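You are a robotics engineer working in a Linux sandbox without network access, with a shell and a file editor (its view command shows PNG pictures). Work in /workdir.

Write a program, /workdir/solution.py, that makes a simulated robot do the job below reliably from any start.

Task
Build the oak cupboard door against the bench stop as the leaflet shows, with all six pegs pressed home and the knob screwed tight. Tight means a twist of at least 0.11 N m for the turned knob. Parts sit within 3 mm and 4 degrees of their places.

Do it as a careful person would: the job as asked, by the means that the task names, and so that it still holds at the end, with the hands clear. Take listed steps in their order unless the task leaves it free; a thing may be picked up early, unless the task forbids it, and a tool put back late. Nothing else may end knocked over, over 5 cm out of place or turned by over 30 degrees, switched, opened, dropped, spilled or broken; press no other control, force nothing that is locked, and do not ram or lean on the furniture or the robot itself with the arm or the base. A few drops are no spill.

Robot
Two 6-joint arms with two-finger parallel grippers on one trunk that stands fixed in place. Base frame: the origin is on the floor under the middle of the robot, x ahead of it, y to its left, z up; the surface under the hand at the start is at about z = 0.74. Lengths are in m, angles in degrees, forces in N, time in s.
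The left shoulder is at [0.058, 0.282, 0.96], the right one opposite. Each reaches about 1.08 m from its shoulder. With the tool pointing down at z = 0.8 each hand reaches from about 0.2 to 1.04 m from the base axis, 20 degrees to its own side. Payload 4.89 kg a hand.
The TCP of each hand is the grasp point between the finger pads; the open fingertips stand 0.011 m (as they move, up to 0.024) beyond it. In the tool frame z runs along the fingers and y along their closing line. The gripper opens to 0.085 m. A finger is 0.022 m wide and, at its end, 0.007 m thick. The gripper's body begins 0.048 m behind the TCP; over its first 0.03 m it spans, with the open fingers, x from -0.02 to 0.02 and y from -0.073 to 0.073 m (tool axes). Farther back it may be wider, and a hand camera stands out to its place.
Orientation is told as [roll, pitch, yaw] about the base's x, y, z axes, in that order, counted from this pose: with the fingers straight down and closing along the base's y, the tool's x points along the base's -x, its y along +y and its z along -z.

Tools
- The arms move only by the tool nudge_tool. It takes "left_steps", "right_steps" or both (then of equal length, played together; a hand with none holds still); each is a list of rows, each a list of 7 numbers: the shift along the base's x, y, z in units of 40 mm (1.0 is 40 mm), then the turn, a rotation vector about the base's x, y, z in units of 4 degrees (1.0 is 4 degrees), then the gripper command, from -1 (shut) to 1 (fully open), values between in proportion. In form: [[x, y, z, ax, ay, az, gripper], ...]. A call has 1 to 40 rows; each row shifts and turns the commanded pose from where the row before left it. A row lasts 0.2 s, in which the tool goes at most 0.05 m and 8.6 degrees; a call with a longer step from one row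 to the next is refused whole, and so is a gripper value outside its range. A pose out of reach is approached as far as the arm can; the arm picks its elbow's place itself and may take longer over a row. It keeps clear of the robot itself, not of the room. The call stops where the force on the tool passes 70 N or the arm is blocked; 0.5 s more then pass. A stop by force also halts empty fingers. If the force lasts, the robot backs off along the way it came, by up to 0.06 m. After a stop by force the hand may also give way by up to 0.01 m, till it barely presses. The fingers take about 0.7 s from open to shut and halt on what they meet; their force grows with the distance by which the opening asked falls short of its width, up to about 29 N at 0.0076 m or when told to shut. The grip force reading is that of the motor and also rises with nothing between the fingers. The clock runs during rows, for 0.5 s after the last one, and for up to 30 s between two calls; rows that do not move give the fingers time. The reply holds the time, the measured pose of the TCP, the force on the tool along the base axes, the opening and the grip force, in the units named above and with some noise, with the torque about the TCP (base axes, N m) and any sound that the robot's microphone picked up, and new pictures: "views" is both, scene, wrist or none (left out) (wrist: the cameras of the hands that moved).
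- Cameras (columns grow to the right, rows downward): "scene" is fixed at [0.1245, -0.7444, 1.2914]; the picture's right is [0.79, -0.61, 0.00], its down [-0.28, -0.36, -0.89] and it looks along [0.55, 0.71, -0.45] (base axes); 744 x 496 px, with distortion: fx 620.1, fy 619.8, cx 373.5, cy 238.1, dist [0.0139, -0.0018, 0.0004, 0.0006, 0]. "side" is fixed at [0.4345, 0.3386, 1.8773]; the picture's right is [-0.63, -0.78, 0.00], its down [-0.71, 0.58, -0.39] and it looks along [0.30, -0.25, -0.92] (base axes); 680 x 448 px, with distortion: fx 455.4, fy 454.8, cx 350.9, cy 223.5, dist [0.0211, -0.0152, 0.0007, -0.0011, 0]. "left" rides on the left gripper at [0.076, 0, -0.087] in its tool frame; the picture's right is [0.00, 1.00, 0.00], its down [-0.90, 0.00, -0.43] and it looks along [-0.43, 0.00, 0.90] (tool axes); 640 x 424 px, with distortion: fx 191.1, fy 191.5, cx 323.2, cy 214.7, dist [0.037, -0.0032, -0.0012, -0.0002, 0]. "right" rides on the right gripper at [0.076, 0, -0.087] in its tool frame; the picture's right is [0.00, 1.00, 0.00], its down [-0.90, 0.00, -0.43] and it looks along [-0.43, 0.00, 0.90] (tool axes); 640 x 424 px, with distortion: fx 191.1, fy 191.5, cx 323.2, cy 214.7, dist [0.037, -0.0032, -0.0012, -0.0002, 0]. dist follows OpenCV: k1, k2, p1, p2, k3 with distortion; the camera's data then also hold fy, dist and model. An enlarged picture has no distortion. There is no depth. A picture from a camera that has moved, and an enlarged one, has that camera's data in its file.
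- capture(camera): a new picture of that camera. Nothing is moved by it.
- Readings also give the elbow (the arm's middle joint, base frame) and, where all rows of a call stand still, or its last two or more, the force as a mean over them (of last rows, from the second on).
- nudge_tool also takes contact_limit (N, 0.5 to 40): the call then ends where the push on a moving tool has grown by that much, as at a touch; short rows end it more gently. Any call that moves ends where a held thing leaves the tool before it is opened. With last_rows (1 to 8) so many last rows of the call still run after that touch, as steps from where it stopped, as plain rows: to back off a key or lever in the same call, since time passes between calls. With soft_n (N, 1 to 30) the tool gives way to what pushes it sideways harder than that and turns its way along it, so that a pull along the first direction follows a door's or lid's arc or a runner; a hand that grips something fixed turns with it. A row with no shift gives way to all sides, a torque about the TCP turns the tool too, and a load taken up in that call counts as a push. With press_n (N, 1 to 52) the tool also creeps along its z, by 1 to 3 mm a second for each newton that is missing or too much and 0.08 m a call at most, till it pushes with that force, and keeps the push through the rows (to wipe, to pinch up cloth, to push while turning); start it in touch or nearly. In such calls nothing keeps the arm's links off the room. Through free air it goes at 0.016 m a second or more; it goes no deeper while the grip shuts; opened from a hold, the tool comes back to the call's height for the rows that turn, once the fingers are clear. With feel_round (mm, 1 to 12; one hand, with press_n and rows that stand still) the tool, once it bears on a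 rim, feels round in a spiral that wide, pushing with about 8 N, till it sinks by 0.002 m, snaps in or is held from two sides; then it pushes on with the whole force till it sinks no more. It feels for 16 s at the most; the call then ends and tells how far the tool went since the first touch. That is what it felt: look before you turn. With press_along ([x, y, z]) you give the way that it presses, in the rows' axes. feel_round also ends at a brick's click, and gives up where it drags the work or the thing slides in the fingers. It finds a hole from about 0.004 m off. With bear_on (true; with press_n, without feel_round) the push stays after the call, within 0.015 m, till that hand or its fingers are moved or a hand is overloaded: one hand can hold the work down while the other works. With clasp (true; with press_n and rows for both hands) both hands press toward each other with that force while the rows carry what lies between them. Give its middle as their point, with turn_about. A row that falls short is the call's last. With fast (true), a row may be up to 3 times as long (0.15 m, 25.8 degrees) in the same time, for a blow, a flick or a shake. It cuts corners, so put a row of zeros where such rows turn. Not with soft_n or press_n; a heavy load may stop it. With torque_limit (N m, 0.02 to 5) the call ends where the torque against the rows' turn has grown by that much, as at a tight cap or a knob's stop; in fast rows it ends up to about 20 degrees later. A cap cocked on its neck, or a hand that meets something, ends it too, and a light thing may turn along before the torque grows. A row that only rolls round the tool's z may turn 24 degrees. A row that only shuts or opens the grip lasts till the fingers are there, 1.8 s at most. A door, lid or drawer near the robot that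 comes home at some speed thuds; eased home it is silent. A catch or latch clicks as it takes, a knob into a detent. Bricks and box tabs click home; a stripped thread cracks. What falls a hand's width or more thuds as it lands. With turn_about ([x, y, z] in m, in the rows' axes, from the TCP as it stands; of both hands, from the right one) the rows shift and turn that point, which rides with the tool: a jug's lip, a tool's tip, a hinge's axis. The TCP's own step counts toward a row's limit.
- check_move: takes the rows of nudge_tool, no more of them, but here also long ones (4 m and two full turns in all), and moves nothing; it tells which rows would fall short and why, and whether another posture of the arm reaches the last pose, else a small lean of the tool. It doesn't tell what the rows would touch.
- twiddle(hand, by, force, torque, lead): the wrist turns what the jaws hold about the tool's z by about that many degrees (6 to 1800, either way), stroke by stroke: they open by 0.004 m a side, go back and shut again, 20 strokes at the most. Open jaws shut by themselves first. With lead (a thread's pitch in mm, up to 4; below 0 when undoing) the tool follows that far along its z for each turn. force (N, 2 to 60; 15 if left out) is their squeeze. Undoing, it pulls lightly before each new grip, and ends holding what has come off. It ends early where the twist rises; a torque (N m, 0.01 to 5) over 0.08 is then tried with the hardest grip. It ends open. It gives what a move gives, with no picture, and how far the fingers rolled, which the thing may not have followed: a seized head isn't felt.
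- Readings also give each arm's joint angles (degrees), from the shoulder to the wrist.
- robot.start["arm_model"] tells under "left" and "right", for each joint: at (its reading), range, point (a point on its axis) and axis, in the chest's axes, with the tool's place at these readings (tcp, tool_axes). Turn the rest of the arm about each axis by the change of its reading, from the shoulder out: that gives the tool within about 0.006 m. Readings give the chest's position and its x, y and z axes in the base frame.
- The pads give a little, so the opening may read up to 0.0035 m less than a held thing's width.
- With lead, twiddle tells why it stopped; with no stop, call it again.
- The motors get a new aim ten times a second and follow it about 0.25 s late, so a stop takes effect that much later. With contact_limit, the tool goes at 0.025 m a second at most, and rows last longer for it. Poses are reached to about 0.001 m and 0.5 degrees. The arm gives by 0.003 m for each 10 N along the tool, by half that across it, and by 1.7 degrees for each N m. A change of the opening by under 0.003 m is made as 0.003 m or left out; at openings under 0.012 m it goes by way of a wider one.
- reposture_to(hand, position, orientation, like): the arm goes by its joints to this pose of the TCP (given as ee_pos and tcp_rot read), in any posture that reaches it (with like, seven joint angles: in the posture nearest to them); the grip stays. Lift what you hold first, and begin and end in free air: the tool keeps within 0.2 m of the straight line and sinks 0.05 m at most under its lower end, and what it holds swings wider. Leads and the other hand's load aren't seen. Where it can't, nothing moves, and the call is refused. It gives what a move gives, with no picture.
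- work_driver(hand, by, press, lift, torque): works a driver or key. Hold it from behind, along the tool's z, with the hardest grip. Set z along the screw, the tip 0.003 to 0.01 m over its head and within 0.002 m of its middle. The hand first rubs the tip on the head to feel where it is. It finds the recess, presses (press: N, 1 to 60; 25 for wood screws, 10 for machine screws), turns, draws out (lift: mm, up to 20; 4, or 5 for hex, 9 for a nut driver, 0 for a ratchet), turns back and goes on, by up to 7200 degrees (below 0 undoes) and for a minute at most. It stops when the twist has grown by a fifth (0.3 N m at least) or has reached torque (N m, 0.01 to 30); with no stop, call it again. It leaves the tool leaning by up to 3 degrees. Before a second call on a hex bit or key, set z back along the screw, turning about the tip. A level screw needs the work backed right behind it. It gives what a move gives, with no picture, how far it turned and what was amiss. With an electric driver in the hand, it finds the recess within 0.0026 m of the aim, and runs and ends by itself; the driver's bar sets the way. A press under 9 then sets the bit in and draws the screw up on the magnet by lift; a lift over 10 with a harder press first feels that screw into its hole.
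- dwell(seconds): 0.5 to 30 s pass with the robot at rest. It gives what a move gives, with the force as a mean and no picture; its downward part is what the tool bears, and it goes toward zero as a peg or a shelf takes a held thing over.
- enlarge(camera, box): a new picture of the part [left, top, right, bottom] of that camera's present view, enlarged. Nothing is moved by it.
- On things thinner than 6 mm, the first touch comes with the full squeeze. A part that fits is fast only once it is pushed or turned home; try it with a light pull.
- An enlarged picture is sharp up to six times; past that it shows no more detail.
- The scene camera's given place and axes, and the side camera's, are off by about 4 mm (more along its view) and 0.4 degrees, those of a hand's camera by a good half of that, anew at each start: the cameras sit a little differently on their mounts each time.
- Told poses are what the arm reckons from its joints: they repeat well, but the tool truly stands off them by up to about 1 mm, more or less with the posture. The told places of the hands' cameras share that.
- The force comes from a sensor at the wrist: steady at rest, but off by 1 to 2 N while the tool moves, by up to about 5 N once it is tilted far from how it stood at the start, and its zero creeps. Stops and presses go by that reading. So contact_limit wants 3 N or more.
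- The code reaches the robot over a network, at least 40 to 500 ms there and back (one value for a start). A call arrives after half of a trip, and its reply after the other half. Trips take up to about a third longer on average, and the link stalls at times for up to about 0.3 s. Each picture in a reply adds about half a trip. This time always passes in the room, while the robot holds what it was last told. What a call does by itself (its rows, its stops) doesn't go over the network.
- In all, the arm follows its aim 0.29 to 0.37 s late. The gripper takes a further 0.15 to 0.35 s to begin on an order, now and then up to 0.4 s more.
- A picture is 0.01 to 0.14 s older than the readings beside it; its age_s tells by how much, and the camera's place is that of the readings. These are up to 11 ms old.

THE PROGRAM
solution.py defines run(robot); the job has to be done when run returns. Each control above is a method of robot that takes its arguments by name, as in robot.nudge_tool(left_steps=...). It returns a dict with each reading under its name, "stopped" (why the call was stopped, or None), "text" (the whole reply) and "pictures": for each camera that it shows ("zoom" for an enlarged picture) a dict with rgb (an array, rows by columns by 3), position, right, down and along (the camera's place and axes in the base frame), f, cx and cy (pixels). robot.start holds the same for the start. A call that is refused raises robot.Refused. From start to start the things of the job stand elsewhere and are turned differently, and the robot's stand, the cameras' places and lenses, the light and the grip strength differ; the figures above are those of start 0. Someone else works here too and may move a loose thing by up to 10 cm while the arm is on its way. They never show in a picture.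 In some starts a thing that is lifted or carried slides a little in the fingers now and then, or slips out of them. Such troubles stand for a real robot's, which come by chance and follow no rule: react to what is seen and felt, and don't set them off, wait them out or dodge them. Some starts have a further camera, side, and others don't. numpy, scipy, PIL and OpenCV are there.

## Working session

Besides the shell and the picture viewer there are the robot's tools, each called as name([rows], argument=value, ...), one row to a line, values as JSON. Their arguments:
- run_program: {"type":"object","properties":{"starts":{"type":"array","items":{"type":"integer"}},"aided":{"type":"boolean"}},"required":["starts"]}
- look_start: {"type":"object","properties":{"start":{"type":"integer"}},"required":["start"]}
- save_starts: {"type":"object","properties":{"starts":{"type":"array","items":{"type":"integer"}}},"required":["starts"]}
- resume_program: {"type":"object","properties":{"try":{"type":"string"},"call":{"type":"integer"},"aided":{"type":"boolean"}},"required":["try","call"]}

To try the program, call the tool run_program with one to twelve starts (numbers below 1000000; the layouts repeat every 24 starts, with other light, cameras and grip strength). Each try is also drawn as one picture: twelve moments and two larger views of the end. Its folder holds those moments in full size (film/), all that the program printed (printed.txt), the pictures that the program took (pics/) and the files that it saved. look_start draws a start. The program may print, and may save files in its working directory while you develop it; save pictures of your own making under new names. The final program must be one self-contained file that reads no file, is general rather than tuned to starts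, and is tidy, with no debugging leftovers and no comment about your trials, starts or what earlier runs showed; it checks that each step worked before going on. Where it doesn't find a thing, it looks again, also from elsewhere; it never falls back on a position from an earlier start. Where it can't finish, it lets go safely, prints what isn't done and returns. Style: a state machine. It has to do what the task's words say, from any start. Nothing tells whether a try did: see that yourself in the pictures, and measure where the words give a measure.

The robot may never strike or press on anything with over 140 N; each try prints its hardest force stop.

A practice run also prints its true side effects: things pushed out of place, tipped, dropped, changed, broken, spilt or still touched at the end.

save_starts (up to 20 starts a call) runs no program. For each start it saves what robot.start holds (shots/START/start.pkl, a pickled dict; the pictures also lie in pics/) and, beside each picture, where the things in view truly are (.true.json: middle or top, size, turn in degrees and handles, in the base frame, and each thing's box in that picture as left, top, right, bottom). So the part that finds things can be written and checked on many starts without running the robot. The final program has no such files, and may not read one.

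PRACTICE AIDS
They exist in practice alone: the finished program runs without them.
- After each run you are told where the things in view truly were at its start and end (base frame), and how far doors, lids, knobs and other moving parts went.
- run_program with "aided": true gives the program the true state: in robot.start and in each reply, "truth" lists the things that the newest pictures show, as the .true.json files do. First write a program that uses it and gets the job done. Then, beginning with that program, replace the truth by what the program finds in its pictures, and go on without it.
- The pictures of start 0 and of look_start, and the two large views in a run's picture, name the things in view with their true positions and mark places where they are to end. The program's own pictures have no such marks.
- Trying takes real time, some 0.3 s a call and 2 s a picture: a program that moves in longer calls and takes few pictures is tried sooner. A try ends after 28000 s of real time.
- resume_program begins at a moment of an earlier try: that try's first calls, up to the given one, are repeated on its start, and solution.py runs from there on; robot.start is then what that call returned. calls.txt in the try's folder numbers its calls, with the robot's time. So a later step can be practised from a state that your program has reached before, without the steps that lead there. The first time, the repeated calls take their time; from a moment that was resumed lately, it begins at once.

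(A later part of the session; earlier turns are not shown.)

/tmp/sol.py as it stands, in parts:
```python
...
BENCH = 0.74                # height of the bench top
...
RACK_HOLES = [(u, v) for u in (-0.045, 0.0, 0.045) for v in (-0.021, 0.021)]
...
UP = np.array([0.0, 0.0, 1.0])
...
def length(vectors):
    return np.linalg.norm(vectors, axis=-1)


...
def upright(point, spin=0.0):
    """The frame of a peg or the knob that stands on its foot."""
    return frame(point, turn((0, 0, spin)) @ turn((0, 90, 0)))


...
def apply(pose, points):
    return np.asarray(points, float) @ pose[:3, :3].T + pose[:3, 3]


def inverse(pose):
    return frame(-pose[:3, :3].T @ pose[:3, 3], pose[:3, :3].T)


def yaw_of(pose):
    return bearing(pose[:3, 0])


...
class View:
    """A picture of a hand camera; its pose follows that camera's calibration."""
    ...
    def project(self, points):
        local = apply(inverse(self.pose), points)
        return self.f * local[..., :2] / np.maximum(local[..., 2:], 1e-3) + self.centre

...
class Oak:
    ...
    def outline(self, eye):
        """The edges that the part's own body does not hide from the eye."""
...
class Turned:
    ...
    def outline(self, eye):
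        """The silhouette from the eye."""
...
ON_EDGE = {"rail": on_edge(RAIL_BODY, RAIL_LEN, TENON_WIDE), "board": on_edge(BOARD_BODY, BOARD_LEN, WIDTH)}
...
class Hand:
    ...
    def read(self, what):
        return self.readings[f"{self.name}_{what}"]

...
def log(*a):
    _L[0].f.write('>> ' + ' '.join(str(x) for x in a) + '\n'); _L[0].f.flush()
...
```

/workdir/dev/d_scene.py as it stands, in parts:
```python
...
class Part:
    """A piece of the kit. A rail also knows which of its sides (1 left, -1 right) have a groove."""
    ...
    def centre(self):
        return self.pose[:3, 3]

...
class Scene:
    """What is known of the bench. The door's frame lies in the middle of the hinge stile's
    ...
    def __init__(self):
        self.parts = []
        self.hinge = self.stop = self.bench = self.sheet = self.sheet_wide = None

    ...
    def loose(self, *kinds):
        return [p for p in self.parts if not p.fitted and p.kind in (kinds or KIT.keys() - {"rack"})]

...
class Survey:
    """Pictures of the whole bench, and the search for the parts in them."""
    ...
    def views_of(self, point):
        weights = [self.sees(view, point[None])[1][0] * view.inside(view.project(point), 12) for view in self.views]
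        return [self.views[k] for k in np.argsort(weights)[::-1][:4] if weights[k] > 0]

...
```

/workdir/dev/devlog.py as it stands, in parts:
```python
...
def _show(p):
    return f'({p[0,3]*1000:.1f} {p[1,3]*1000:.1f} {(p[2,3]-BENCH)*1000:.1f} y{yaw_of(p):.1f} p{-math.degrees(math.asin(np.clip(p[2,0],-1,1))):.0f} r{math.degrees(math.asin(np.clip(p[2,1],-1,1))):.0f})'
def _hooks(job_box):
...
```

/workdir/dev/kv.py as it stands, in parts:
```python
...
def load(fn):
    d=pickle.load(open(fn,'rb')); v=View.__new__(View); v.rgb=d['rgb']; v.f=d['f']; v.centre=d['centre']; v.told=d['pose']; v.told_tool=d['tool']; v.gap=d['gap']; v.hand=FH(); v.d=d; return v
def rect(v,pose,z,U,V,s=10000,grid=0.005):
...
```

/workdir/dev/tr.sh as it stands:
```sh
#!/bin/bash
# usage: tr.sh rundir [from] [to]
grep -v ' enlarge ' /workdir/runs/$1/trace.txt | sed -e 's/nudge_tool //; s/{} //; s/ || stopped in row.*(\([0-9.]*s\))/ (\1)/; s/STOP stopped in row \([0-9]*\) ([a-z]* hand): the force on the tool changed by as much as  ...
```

run_program(starts=[1,2])

```text
start 1: the program ran to its end; ended at 196 s after 110 calls; force stops 0; side effects: none; picture: runs/024_start1/film.png
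truly, at the start (base frame, m): closing stile middle [0.695, -0.008, 0.755], turned -163.0 degrees; end rail middle [0.753, 0.114, 0.75], turned -88.0 degrees; middle rail middle [0.673, 0.242, 0.75], turned -92.0 degrees; end rail middle [0.648, 0.363, 0.75], turned 69.0 degrees; tongued board middle [0.629, -0.145, 0.75], turned 105.0 degrees; tongued board middle [0.616, -0.392, 0.75], turned 31.0 degrees; tongued board middle [0.722, -0.241, 0.75], turned -94.0 degrees; tongued board middle [0.723, -0.407, 0.75], turned 95.0 degrees; tongued board middle [0.805, -0.278, 0.75], turned 104.0 degrees; tongued board middle [0.885, -0.427, 0.75], turned 130.0 degrees; joint peg middle [0.828, 0.394, 0.747], turned 91.0 degrees; joint peg middle [0.829, 0.29, 0.762], turned -90.0 degrees; joint peg middle [0.838, 0.174, 0.747], turned 171.0 degrees; joint peg middle [0.964, 0.387, 0.747], turned -51.0 degrees; joint peg middle [0.993, 0.309, 0.747], turned -55.0 degrees; joint peg middle [0.871, 0.245, 0.762], turned -90.0 degrees
truly, at the end (base frame, m): closing stile middle [0.695, -0.008, 0.755], turned -163.0 degrees; end rail middle [0.753, 0.114, 0.75], turned -88.0 degrees; middle rail middle [0.673, 0.242, 0.75], turned -92.0 degrees; end rail middle [0.648, 0.363, 0.75], turned 69.0 degrees; tongued board middle [0.629, -0.145, 0.75], turned 105.0 degrees; tongued board middle [0.616, -0.392, 0.75], turned 31.0 degrees; tongued board middle [0.722, -0.241, 0.75], turned -94.0 degrees; tongued board middle [0.723, -0.407, 0.75], turned 95.0 degrees; tongued board middle [0.805, -0.278, 0.75], turned 104.0 degrees; tongued board middle [0.885, -0.427, 0.75], turned 130.0 degrees; joint peg middle [0.828, 0.394, 0.747], turned 91.0 degrees; joint peg middle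 [0.829, 0.29, 0.762], turned -90.0 degrees; joint peg middle [0.838, 0.174, 0.747], turned 171.0 degrees; joint peg middle [0.964, 0.387, 0.747], turned -51.0 degrees; joint peg middle [0.993, 0.309, 0.747], turned -55.0 degrees; joint peg middle [0.871, 0.245, 0.762], turned -90.0 degrees
Looking again for: peg
Looking again for: peg
The door is built.

start 2: the program ran to its end; ended at 239 s after 111 calls; force stops 0; side effects: none; picture: runs/024_start2/film.png
truly, at the start (base frame, m): closing stile middle [0.454, 0.017, 0.755], turned -95.0 degrees; end rail middle [0.543, 0.304, 0.75], turned -96.0 degrees; middle rail middle [0.595, 0.093, 0.75], turned -79.0 degrees; end rail middle [0.487, 0.462, 0.75], turned 28.0 degrees; tongued board middle [0.442, -0.246, 0.75], turned -87.0 degrees; tongued board middle [0.478, -0.384, 0.75], turned -111.0 degrees; tongued board middle [0.607, -0.111, 0.75], turned -89.0 degrees; tongued board middle [0.582, -0.397, 0.75], turned -131.0 degrees; tongued board middle [0.66, -0.254, 0.75], turned -5.0 degrees; tongued board middle [0.751, -0.417, 0.75], turned -66.0 degrees; joint peg middle [0.629, 0.242, 0.747], turned -4.0 degrees; joint peg middle [0.679, 0.29, 0.762], turned -90.0 degrees; joint peg middle [0.783, 0.164, 0.747], turned 115.0 degrees; joint peg middle [0.839, 0.323, 0.747], turned 53.0 degrees; joint peg middle [0.956, 0.234, 0.747], turned -33.0 degrees; joint peg middle [0.639, 0.16, 0.747], turned -170.0 degrees
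truly, at the end (base frame, m): closing stile middle [0.454, 0.017, 0.755], turned -95.0 degrees; end rail middle [0.543, 0.304, 0.75], turned -96.0 degrees; middle rail middle [0.595, 0.093, 0.75], turned -79.0 degrees; end rail middle [0.487, 0.462, 0.75], turned 28.0 degrees; tongued board middle [0.442, -0.246, 0.75], turned -87.0 degrees; tongued board middle [0.478, -0.384, 0.75], turned -111.0 degrees; tongued board middle [0.607, -0.111, 0.75], turned -89.0 degrees; tongued board middle [0.582, -0.397, 0.75], turned -131.0 degrees; tongued board middle [0.66, -0.254, 0.75], turned -5.0 degrees; tongued board middle [0.751, -0.417, 0.75], turned -66.0 degrees; joint peg middle [0.629, 0.242, 0.747], turned -4.0 degrees; joint peg middle [0.679, 0.29, 0.762], turned -90.0 degrees; joint peg middle [0.783, 0.164, 0.747], turned 115.0 degrees; joint peg middle [0.839, 0.323, 0.747], turned 53.0 degrees; joint peg middle [0.956, 0.234, 0.747], turned -33.0 degrees; joint peg middle [0.639, 0.16, 0.747], turned -170.0 degrees
Looking again for: peg
Looking again for: peg
The door is built.
```

```bash
cd /workdir/dev; W=700 ./tr.sh 024_start1 | grep -v '^#' | head -80
```

```text
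>> STATE survey real 0
>> STATE calibrate real 23
>> fit stile v 21 (695.0 -8.5 -0.7 y17.0 p-0 r0) d [0.0,-0.0,0.0] b0.92 f0.92 h0.00 l0.86 r0.89
>> fit stile v 21 (695.0 -8.5 -0.8 y-163.0 p-0 r0) d [-0.0,-0.0,0.0] b0.95 f0.96 h0.84 l0.89 r0.86
>> fit stile v 42 (879.4 -0.2 0.0 y-90.1 p-0 r0) d [0.4,1.8,0.0] b1.00 f1.00 h0.94 l0.95 r0.91
>> fit stile v 45 (695.9 -8.5 -0.4 y-163.1 p-0 r0) d [0.0,-0.0,0.0] b0.98 f0.90 h0.88 l0.89 r0.90
>> fit stile v 45 (695.9 -8.5 -0.4 y16.9 p-0 r0) d [0.0,0.0,0.0] b0.91 f0.95 h0.00 l0.88 r0.90
>> fit stile v 59 (880.2 -0.4 0.0 y-90.1 p-0 r0) d [0.8,-0.2,0.0] b0.85 f0.96 h0.94 l0.96 r0.91
>> STATE map real 97
>> fit stile v 12 (879.9 -0.3 0.0 y-90.1 p-0 r0) d [0.4,-0.1,0.0] b0.90 f0.80 h0.77 l0.82 r0.80
>> found 17.3s stile(695.4 -8.4 0.0 y-163.0 p-0 r0)0.85 rack(849.2 289.2 0.0 y90.0 p-0 r0)0.88 rail(672.0 241.5 0.0 y178.1 p-0 r0)0.75 rail(646.9 363.1 0.0 y159.4 p-0 r0)0.84 rail(753.1 113.7 0.0 y2.4 p-0 r0)0.87 board(722.9 -407.6 0.0 y94.5 p-0 r0)0.69 board(722.0 -240.0 0.0 y85.6 p-0 r0)0.67 board(615.2 -391.4 0.0 y30.8 p-0 r0)0.76 board(884.8 -426.2 0.0 y129.7 p-0 r0)0.72 board(629.5 -144.3 0.0 y105.3 p-0 r0)0.70 knob(1018.9 -256.5 20.0 y0.4 p90 r0)0.80 peg(827.4 383.9 6.6 y91.2 p-0 r0)0.58 peg(986.7 317.4 6.6 y-55.6 p-0 r0)0.62 peg(847.8 172.3 6.6 y172.8 p-0 r0)0.57 board(804.4 -276.3 -0.2 y103.7 p1 r0)0.56 peg(957.7 393.5 7.9 y-54.9 p-5 r1)0.62 missing {'peg': 2}
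>> !! Looking again for: peg
>> STATE survey real 130
>> STATE map real 152
>> fit stile v 72 (880.3 -0.3 0.0 y-90.1 p-0 r0) d [0.5,-0.0,0.0] b0.86 f0.93 h0.80 l0.70 r0.48
>> found 8.7s stile(695.4 -8.7 0.0 y-163.0 p-0 r0)0.81 rack(849.2 289.7 0.0 y89.9 p-0 r0)0.81 rail(753.2 113.6 0.0 y2.4 p-0 r0)0.85 rail(647.1 362.8 0.0 y159.4 p-0 r0)0.87 rail(671.9 241.3 0.0 y178.2 p-0 r0)0.76 board(805.0 -277.9 0.0 y104.1 p-0 r0)0.70 board(723.4 -406.8 0.0 y94.6 p-0 r0)0.92 board(616.0 -391.5 0.0 y30.7 p-0 r0)0.75 board(722.2 -242.0 0.0 y85.7 p-0 r0)0.62 board(629.6 -144.5 0.0 y105.1 p-0 r0)0.76 board(884.7 -425.5 0.0 y129.4 p-0 r0)0.73 knob(1018.9 -256.5 20.0 y1.3 p90 r0)0.75 peg(827.5 383.3 6.6 y92.9 p-0 r0)0.65 peg(987.0 317.0 6.6 y-56.1 p-0 r0)0.69 peg(848.3 172.1 6.6 y172.8 p-0 r0)0.55 peg(957.7 393.6 7.9 y-54.2 p-5 r1)0.65 missing {'peg': 2}
>> !! Looking again for: peg
>> STATE survey real 161
>> STATE map real 188
>> fit stile v 87 (880.3 -0.2 0.0 y-90.1 p-0 r0) d [-0.1,0.0,0.0] b0.97 f0.93 h0.73 l0.52 r0.41
>> found 9.0s stile(695.4 -8.4 0.0 y-163.0 p-0 r0)0.82 rack(849.3 289.1 0.0 y89.9 p-0 r0)0.86 rail(752.6 113.4 0.0 y2.3 p-0 r0)0.88 rail(672.0 241.3 0.0 y178.1 p-0 r0)0.73 rail(646.9 362.8 0.0 y159.4 p-0 r0)0.76 board(723.2 -407.5 0.0 y94.6 p-0 r0)0.57 board(629.0 -144.8 0.0 y105.0 p-0 r0)0.70 board(804.6 -276.5 0.0 y104.1 p-0 r0)0.72 board(615.6 -391.0 0.0 y30.6 p-0 r0)0.65 board(885.1 -426.6 0.0 y129.7 p-0 r0)0.81 board(722.0 -240.1 0.0 y85.6 p-0 r0)0.71 knob(1018.6 -256.8 20.0 y2.4 p90 r0)0.66 peg(827.6 383.5 6.6 y90.7 p-0 r0)0.67 peg(958.1 394.6 6.6 y-50.3 p-0 r0)0.58 peg(988.0 316.6 6.6 y-56.8 p-0 r0)0.57 peg(847.9 172.0 6.6 y172.3 p-0 r0)0.53 missing {'peg': 2}
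>> STATE rails real 197
>> fit rail v 100 (752.2 113.7 0.0 y2.3 p-0 r0) d [-0.4,0.4,0.0] f0.92 h0.62 l0.95 r1.00
>> groove (752.6 113.4 0.0 y2.3 p-0 r0) 1 False
>> STATE rails real 206
>> fit rail v 102 (753.3 113.7 0.0 y2.4 p-0 r0) d [0.7,0.3,0.0] b0.83 f0.00 h0.54 l1.00 r0.95
>> groove (752.6 113.4 0.0 y2.3 p-0 r0) -1 True
>> STATE rails real 209
>> fit rail v 104 (672.8 241.8 0.0 y178.0 p-0 r0) d [0.7,0.5,0.0] b0.00 f0.92 h0.57 l0.89 r0.89
>> groove (672.0 241.3 0.0 y178.1 p-0 r0) 1 True
>> STATE rails real 211
>> fit rail v 106 (671.5 241.8 0.0 y178.1 p-0 r0) d [-0.6,0.5,0.0] b0.83 h0.46 l1.00 r0.92
>> groove (672.0 241.3 0.0 y178.1 p-0 r0) -1 True
>> STATE rails real 214
>> fit rail v 108 (647.8 362.7 0.0 y159.4 p-0 r0) d [0.9,-0.1,0.0] f0.92 h0.42 l0.85 r1.00
>> groove (646.9 362.8 0.0 y159.4 p-0 r0) 1 False
>> STATE rails real 217
>> fit rail v 110 (646.6 363.7 0.0 y159.4 p-0 r0) d [-0.4,0.9,0.0] b1.00 h0.50 l0.91 r0.93
>> groove (646.9 362.8 0.0 y159.4 p-0 r0) -1 True
>> STATE rails real 219
>> !! The door is built.
>> END real 219
```

```bash
cd /workdir/dev; W=900 ./tr.sh 024_start2 | grep -v '^#' | head -80
```

```text
>> STATE survey real 0
>> STATE calibrate real 30
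>> fit stile v 21 (453.2 16.8 -1.4 y85.1 p-0 r0) d [0.0,-0.0,0.0] b0.77 f0.79 h0.00 l0.91 r0.89
>> fit stile v 21 (453.2 16.8 -2.0 y-94.8 p-0 r0) d [-0.0,0.0,0.0] b0.66 f0.91 h0.77 l0.85 r0.89
>> fit stile v 39 (728.6 0.1 0.0 y-90.1 p-0 r0) d [-0.4,-0.9,0.0] b0.92 f1.00 h0.79 l0.88 r0.98
>> fit stile v 42 (455.2 16.4 0.0 y-94.8 p-0 r0) d [-0.0,-0.0,0.0] b0.98 f0.99 h0.91 l0.95 r0.95
>> fit stile v 42 (455.2 16.4 -0.0 y85.2 p-0 r0) d [0.0,-0.0,0.0] b0.96 f0.92 h0.00 l0.95 r0.90
>> fit stile v 60 (730.7 -0.4 0.0 y-90.1 p-0 r0) d [2.1,-0.5,0.0] b0.65 f0.92 h0.96 l1.00 r0.96
>> STATE map real 116
>> fit stile v 5 (728.3 -0.1 0.0 y-90.1 p-0 r0) d [-0.3,-0.2,0.0] b0.87 f0.91 h0.81 l0.82 r0.91
>> found 6.9s stile(453.1 16.9 0.0 y-94.8 p-0 r0)0.85 rack(699.2 289.5 0.0 y89.9 p-0 r0)0.73 rail(542.0 304.0 0.0 y173.8 p-0 r0)0.92 rail(593.7 93.3 0.0 y11.2 p-0 r0)0.88 rail(485.8 462.2 0.0 y117.8 p-0 r0)0.90 board(658.3 -254.1 0.0 y174.6 p-0 r0)0.77 board(580.6 -397.0 0.0 y49.1 p-0 r0)0.67 board(605.5 -110.4 0.0 y91.4 p-0 r0)0.86 board(440.1 -244.6 0.0 y93.1 p-0 r0)0.67 board(749.0 -416.8 0.0 y114.4 p-0 r0)0.76 board(476.1 -383.7 0.0 y68.8 p-0 r0)0.83 knob(726.4 -185.6 20.0 y-0.3 p90 r0)0.57 peg(946.6 238.6 6.6 y-32.8 p-0 r0)0.64 peg(832.0 315.0 6.6 y52.5 p-0 r0)0.59 peg(648.1 161.8 6.6 y-171.3 p-0 r0)0.60 peg(617.8 242.6 7.3 y-3.3 p-3 r-5)0.68 peg(786.4 154.5 6.3 y115.0 p-3 r3)0.53 missing {'peg': 1}
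>> !! Looking again for: peg
>> STATE survey real 133
>> STATE map real 160
>> fit stile v 76 (728.3 -0.2 0.0 y-90.1 p-0 r0) d [-0.0,-0.0,0.0] b0.94 f1.00 h0.93 l0.80 r0.95
>> found 11.3s stile(453.1 16.9 0.0 y-94.8 p-0 r0)0.89 rack(698.6 289.4 0.0 y89.9 p-0 r0)0.80 rail(593.7 93.4 0.0 y11.2 p-0 r0)0.93 rail(485.6 462.0 0.0 y118.1 p-0 r0)0.85 rail(541.8 303.4 0.0 y174.0 p-0 r0)0.76 board(580.7 -397.4 0.0 y49.3 p-0 r0)0.70 board(658.1 -254.0 0.0 y174.6 p-0 r0)0.81 board(440.1 -244.6 0.0 y93.0 p-0 r0)0.63 board(605.6 -110.2 0.0 y91.5 p-0 r0)0.82 board(476.4 -383.7 0.0 y68.9 p-0 r0)0.90 board(749.0 -416.2 0.0 y114.0 p-0 r0)0.83 knob(726.3 -185.5 20.0 y8.0 p90 r0)0.60 peg(831.7 315.2 6.6 y52.7 p-0 r0)0.57 peg(648.2 161.6 6.6 y-172.0 p-0 r0)0.61 peg(945.9 239.4 6.6 y-34.1 p-0 r0)0.58 peg(617.0 242.2 7.3 y-2.3 p-3 r-5)0.65 missing {'peg': 2}
>> !! Looking again for: peg
>> STATE survey real 172
>> STATE map real 208
>> fit stile v 85 (728.5 -0.1 0.0 y-90.1 p-0 r0) d [0.2,0.1,0.0] b1.00 f0.94 h0.78 l0.84 r0.95
>> found 9.6s stile(453.2 17.0 0.0 y-94.8 p-0 r0)0.89 rack(698.7 289.2 0.0 y90.0 p-0 r0)0.85 rail(542.0 303.9 0.0 y173.9 p-0 r0)0.88 rail(593.5 93.0 0.0 y11.2 p-0 r0)0.88 rail(485.7 461.8 0.0 y117.7 p-0 r0)0.84 board(658.0 -254.0 0.0 y174.6 p-0 r0)0.76 board(440.1 -245.4 0.0 y93.0 p-0 r0)0.95 board(580.6 -397.1 0.0 y49.2 p-0 r0)0.78 board(475.8 -384.7 0.0 y68.8 p-0 r0)0.67 board(605.6 -110.5 0.0 y91.3 p-0 r0)0.69 board(749.1 -416.9 0.0 y114.0 p-0 r0)0.67 knob(726.4 -185.3 20.0 y0.6 p90 r0)0.64 peg(946.3 238.6 6.6 y-33.1 p-0 r0)0.67 peg(831.6 314.7 6.6 y52.1 p-0 r0)0.64 peg(617.4 242.6 7.3 y-3.8 p-3 r-5)0.70 peg(647.9 161.5 7.9 y-171.7 p-2 r5)0.65 peg(786.3 155.1 7.7 y114.9 p4 r-9)0.54 missing {'peg': 1}
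>> STATE rails real 217
>> fit rail v 101 (541.5 304.1 0.0 y173.8 p-0 r0) d [-0.5,0.2,0.0] b0.75 h0.38 l0.80 r1.00
>> groove (542.0 303.9 0.0 y173.9 p-0 r0) 1 True
>> STATE rails real 228
>> fit rail v 103 (541.2 303.8 0.0 y173.9 p-0 r0) d [-0.9,-0.1,0.0] b1.00 h0.54 l0.82 r0.83
>> groove (542.0 303.9 0.0 y173.9 p-0 r0) -1 False
>> STATE rails real 231
>> fit rail v 105 (593.1 93.0 0.0 y11.2 p-0 r0) d [-0.4,-0.0,0.0] f0.42 h0.62 l0.88 r1.00
>> groove (593.5 93.0 0.0 y11.2 p-0 r0) 1 True
>> STATE rails real 234
>> fit rail v 107 (593.8 93.3 0.0 y11.2 p-0 r0) d [0.2,0.3,0.0] f1.00 h0.38 l1.00 r0.85
>> groove (593.5 93.0 0.0 y11.2 p-0 r0) -1 True
>> STATE rails real 238
>> fit rail v 109 (485.8 461.7 0.0 y117.7 p-0 r0) d [0.2,-0.1,0.0] b0.00 f0.50 h0.47 l0.95 r1.00
>> groove (485.7 461.8 0.0 y117.7 p-0 r0) 1 False
>> STATE rails real 242
>> fit rail v 111 (485.2 461.9 0.0 y117.8 p-0 r0) d [-0.4,0.2,0.0] b0.83 h0.38 l0.73 r0.76
>> groove (485.7 461.8 0.0 y117.7 p-0 r0) -1 True
>> STATE rails real 245
>> !! The door is built.
>> END real 245
```

```bash
cd /workdir/dev; mkdir -p old2; mv e[0-9]*.py ecommon.py t[1-8].py kv.py lib0.py meas.py old2/ 2>/dev/null
cat > off.py <<'E'
# offline helpers: from off import * gives the solution's names, load(run, dump), view(run, n, hands)
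import pickle,glob,sys,time,os
_src=''.join(open(f'/workdir/dev/{n}.py').read() for n in 'a_base b_view c_arm d_scene e_plan f_skills g_job'.split())
open('/tmp/offsol.py','w').write(_src)
exec(compile(_src,'/tmp/offsol.py','exec'))
class FH:
    def __init__(s,name,d=None):
        s.name=name; s.offset=np.zeros(3); s.mount=np.zeros(6); s.gap=0.085
        if d is not None: s.mount,s.offset,s.bench_tint,s.bench_light=d[:4]
def rundir(run):
    return sorted(glob.glob(f'/workdir/runs/{run}*'))[-1] if not os.path.isdir(f'/workdir/runs/{run}') else f'/workdir/runs/{run}'
def view(run,n,H):
    p=pickle.load(open(f'{rundir(run)}/v{n:04d}.pkl','rb')); v=View.__new__(View)
    v.rgb=cv2.imdecode(p['png'],1); v.f,v.centre,v.told,v.told_tool,v.gap,v.hand=p['f'],p['centre'],p['told'],p['told_tool'],p['gap'],H[p['hand']]; v.n=n
    return v
def load(run,name='end'):
    d=pickle.load(open(f'{rundir(run)}/{name}.pkl','rb')); sc=Scene()
    H={n:FH(n,x) for n,x in d['hands'].items()}
    for kind,pose,fitted,grooves,shp in d['parts']:
        p=Part(kind,pose,ON_EDGE[kind] if shp else None); p.fitted,p.grooves=fitted,grooves; sc.parts.append(p)
    st=[p for p in sc.parts if p.kind=='stile' and p.fitted]
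    sc.hinge=max(st,key=lambda p:p.centre[0]) if st else None
    sc.stop,sc.bench,sc.sheet,sc.sheet_wide=d['stop'],d['bench'],d['sheet'],d['sheet_wide']
    return sc,H,d
def survey(run,name='end'):
    sc,H,d=load(run,name); return Survey(sc,[view(run,n,H) for n in d['views']]),H,d
def show(p):
    return f'({p[0,3]*1000:.1f} {p[1,3]*1000:.1f} {(p[2,3]-BENCH)*1000:.1f} y{yaw_of(p):.1f} p{-math.degrees(math.asin(np.clip(p[2,0],-1,1))):.0f} r{math.degrees(math.asin(np.clip(p[2,1],-1,1))):.0f})'
def crop(v,centre,half=0.035,size=260,parts=(),img=None,gain=1.0):
    c=v.project(np.array(centre)); r=v.f*half/length(v.eye-centre); k=size/(2*r)
    M=np.array([[k,0,size/2-k*c[0]],[0,k,size/2-k*c[1]]])
    src=v.rgb[...,::-1] if img is None else cv2.cvtColor(np.clip(img,0,255).astype(np.uint8),cv2.COLOR_GRAY2BGR)
    out=cv2.warpAffine(np.clip(src*gain,0,255).astype(np.uint8),M,(size,size),flags=cv2.INTER_CUBIC)
    for p in parts:
        o=p.shape.outline(apply(inverse(p.pose),v.eye))
        for q in v.project(apply(p.pose,o.points))@M[:,:2].T+M[:,2]:
            cv2.circle(out,tuple(np.round(q).astype(int)),0,(0,255,0),1)
    cv2.putText(out,str(v.n),(3,12),0,0.4,(255,255,0)); return out
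def sheet(name,tiles,cols):
    tiles=list(tiles); tiles+=[np.zeros_like(tiles[0])]*(-len(tiles)%cols)
    cv2.imwrite(name,np.vstack([np.hstack(tiles[i:i+cols]) for i in range(0,len(tiles),cols)]))
E
cat > t1.py <<'E'
from off import *
S,H,d=survey('024_start1','end')
rack=S.scene.loose('rack')[0]; T=[]
pegs=[Part('peg',upright(apply(rack.pose,(u,v,0.032)))) for u,v in RACK_HOLES]
for v in S.views_of(rack.centre):
    T+=[crop(v,rack.centre+0.02*UP,0.075,400,pegs+[rack]),crop(v,rack.centre+0.02*UP,0.075,400,(),v.shade*2)]
sheet('/tmp/a.png',T,4)
E
python3 t1.py
```

```text
(no output)
```

View /tmp/a.png

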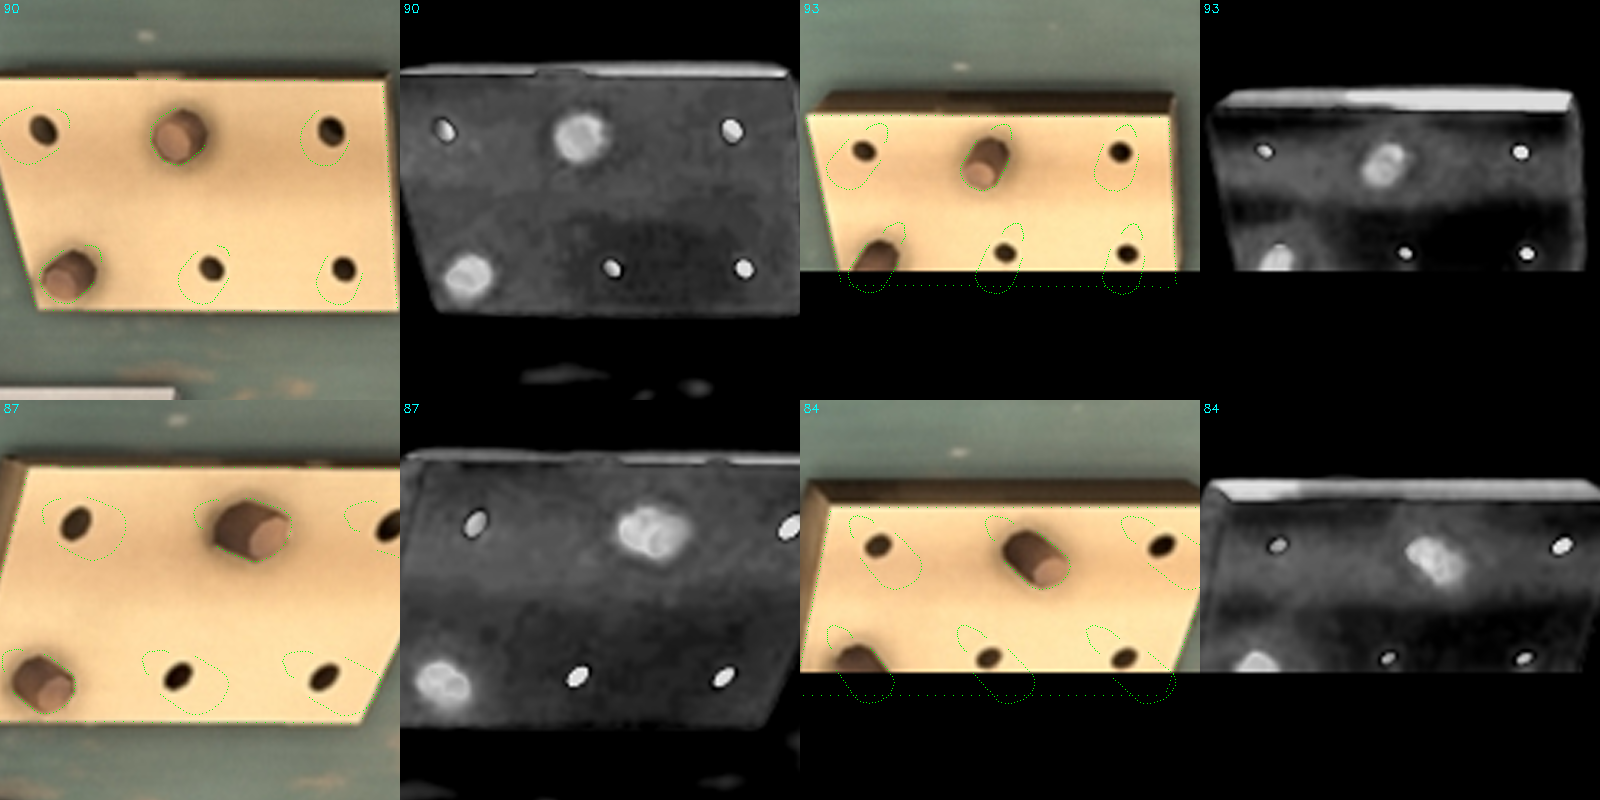

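```bash
cd /workdir/dev; cat > t1.py <<'E'
from off import *
T=[]
for run in('024_start1','024_start2'):
    S,H,d=survey(run,'end')
    for p in S.scene.loose('peg','knob')[:4]:
        for v in S.views_of(p.centre)[:2]:
            c=p.centre+0.008*p.pose[:3,0]
            T+=[crop(v,c,0.03,200,[p],gain=1.4),crop(v,c,0.03,200,(),v.shade*2)]
sheet('/tmp/a.png',T,8)
E
python3 t1.py
```

```text
(no output)
```

View /tmp/a.png

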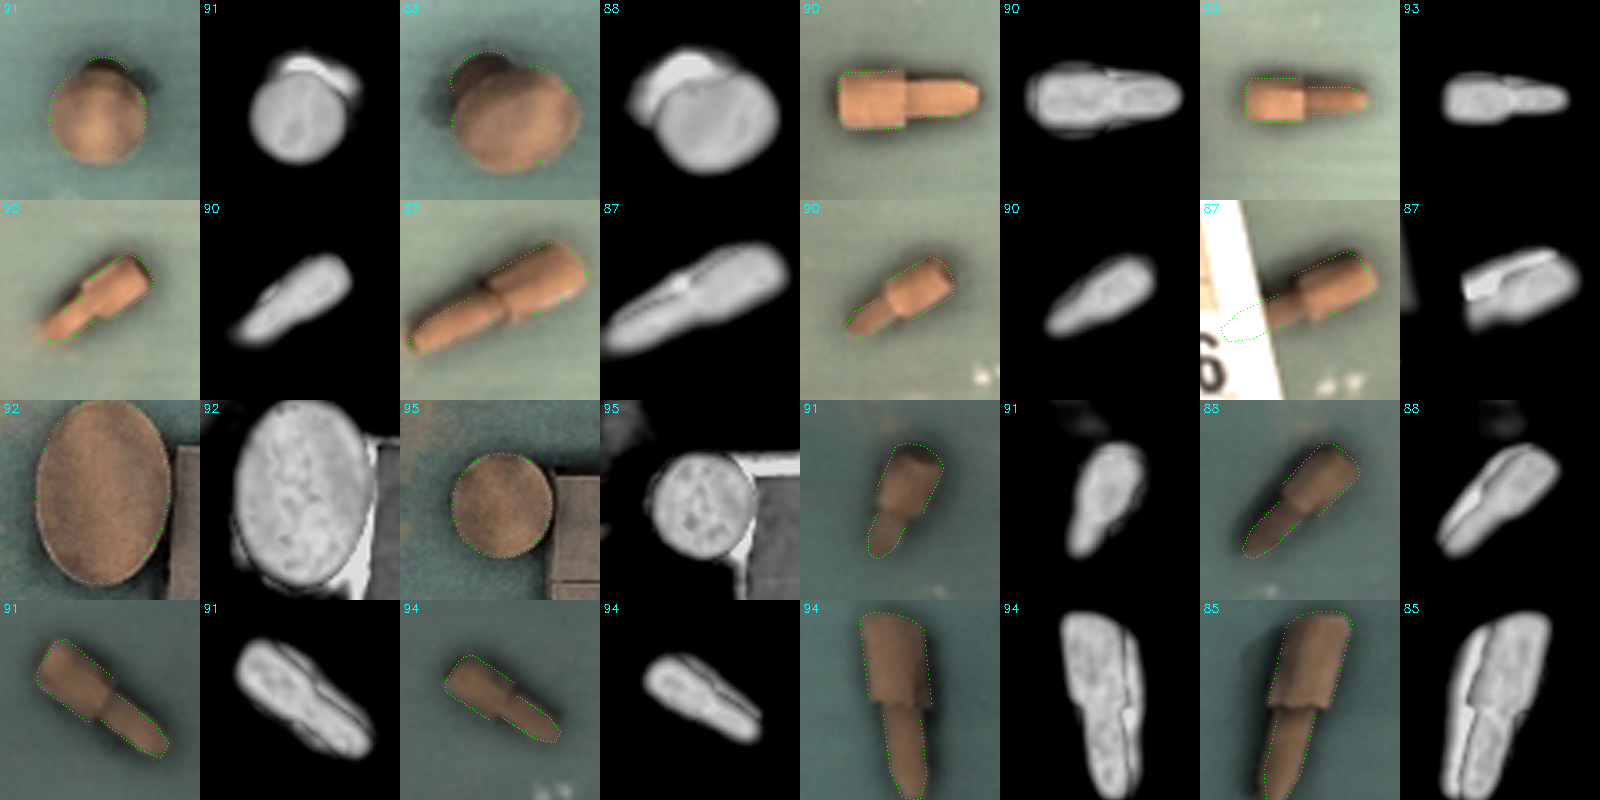

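```bash
cd /workdir/dev; cat > t1.py <<'E'
from off import *
T=[]
for run in('024_start1','024_start2'):
    S,H,d=survey(run,'end')
    ps=S.scene.loose('peg','knob')[:3]
    rack=S.scene.loose('rack')[0]
    ps+=[Part('peg',upright(apply(rack.pose,(0,0.021,0.032))))]
    for p in ps:
        for v in S.views_of(p.centre)[:2]:
            c=p.centre+0.008*p.pose[:3,0]
            r,g,b=cv2.split(cv2.GaussianBlur(v.rgb.astype('f'),(0,0),0.8))
            k=np.exp((v.hand.bench_tint[0]+v.hand.bench_tint[1])/2)
            T+=[crop(v,c,0.03,160,[p],gain=1.4),crop(v,c,0.03,160,(),v.walnut*2),crop(v,c,0.03,160,(),(r-k*g)*4+30),crop(v,c,0.03,160,(),(np.log(r+4)-np.log(g+4)-np.log(k))*400+40),]
sheet('/tmp/a.png',T,8)
E
python3 t1.py
```

```text
(no output)
```

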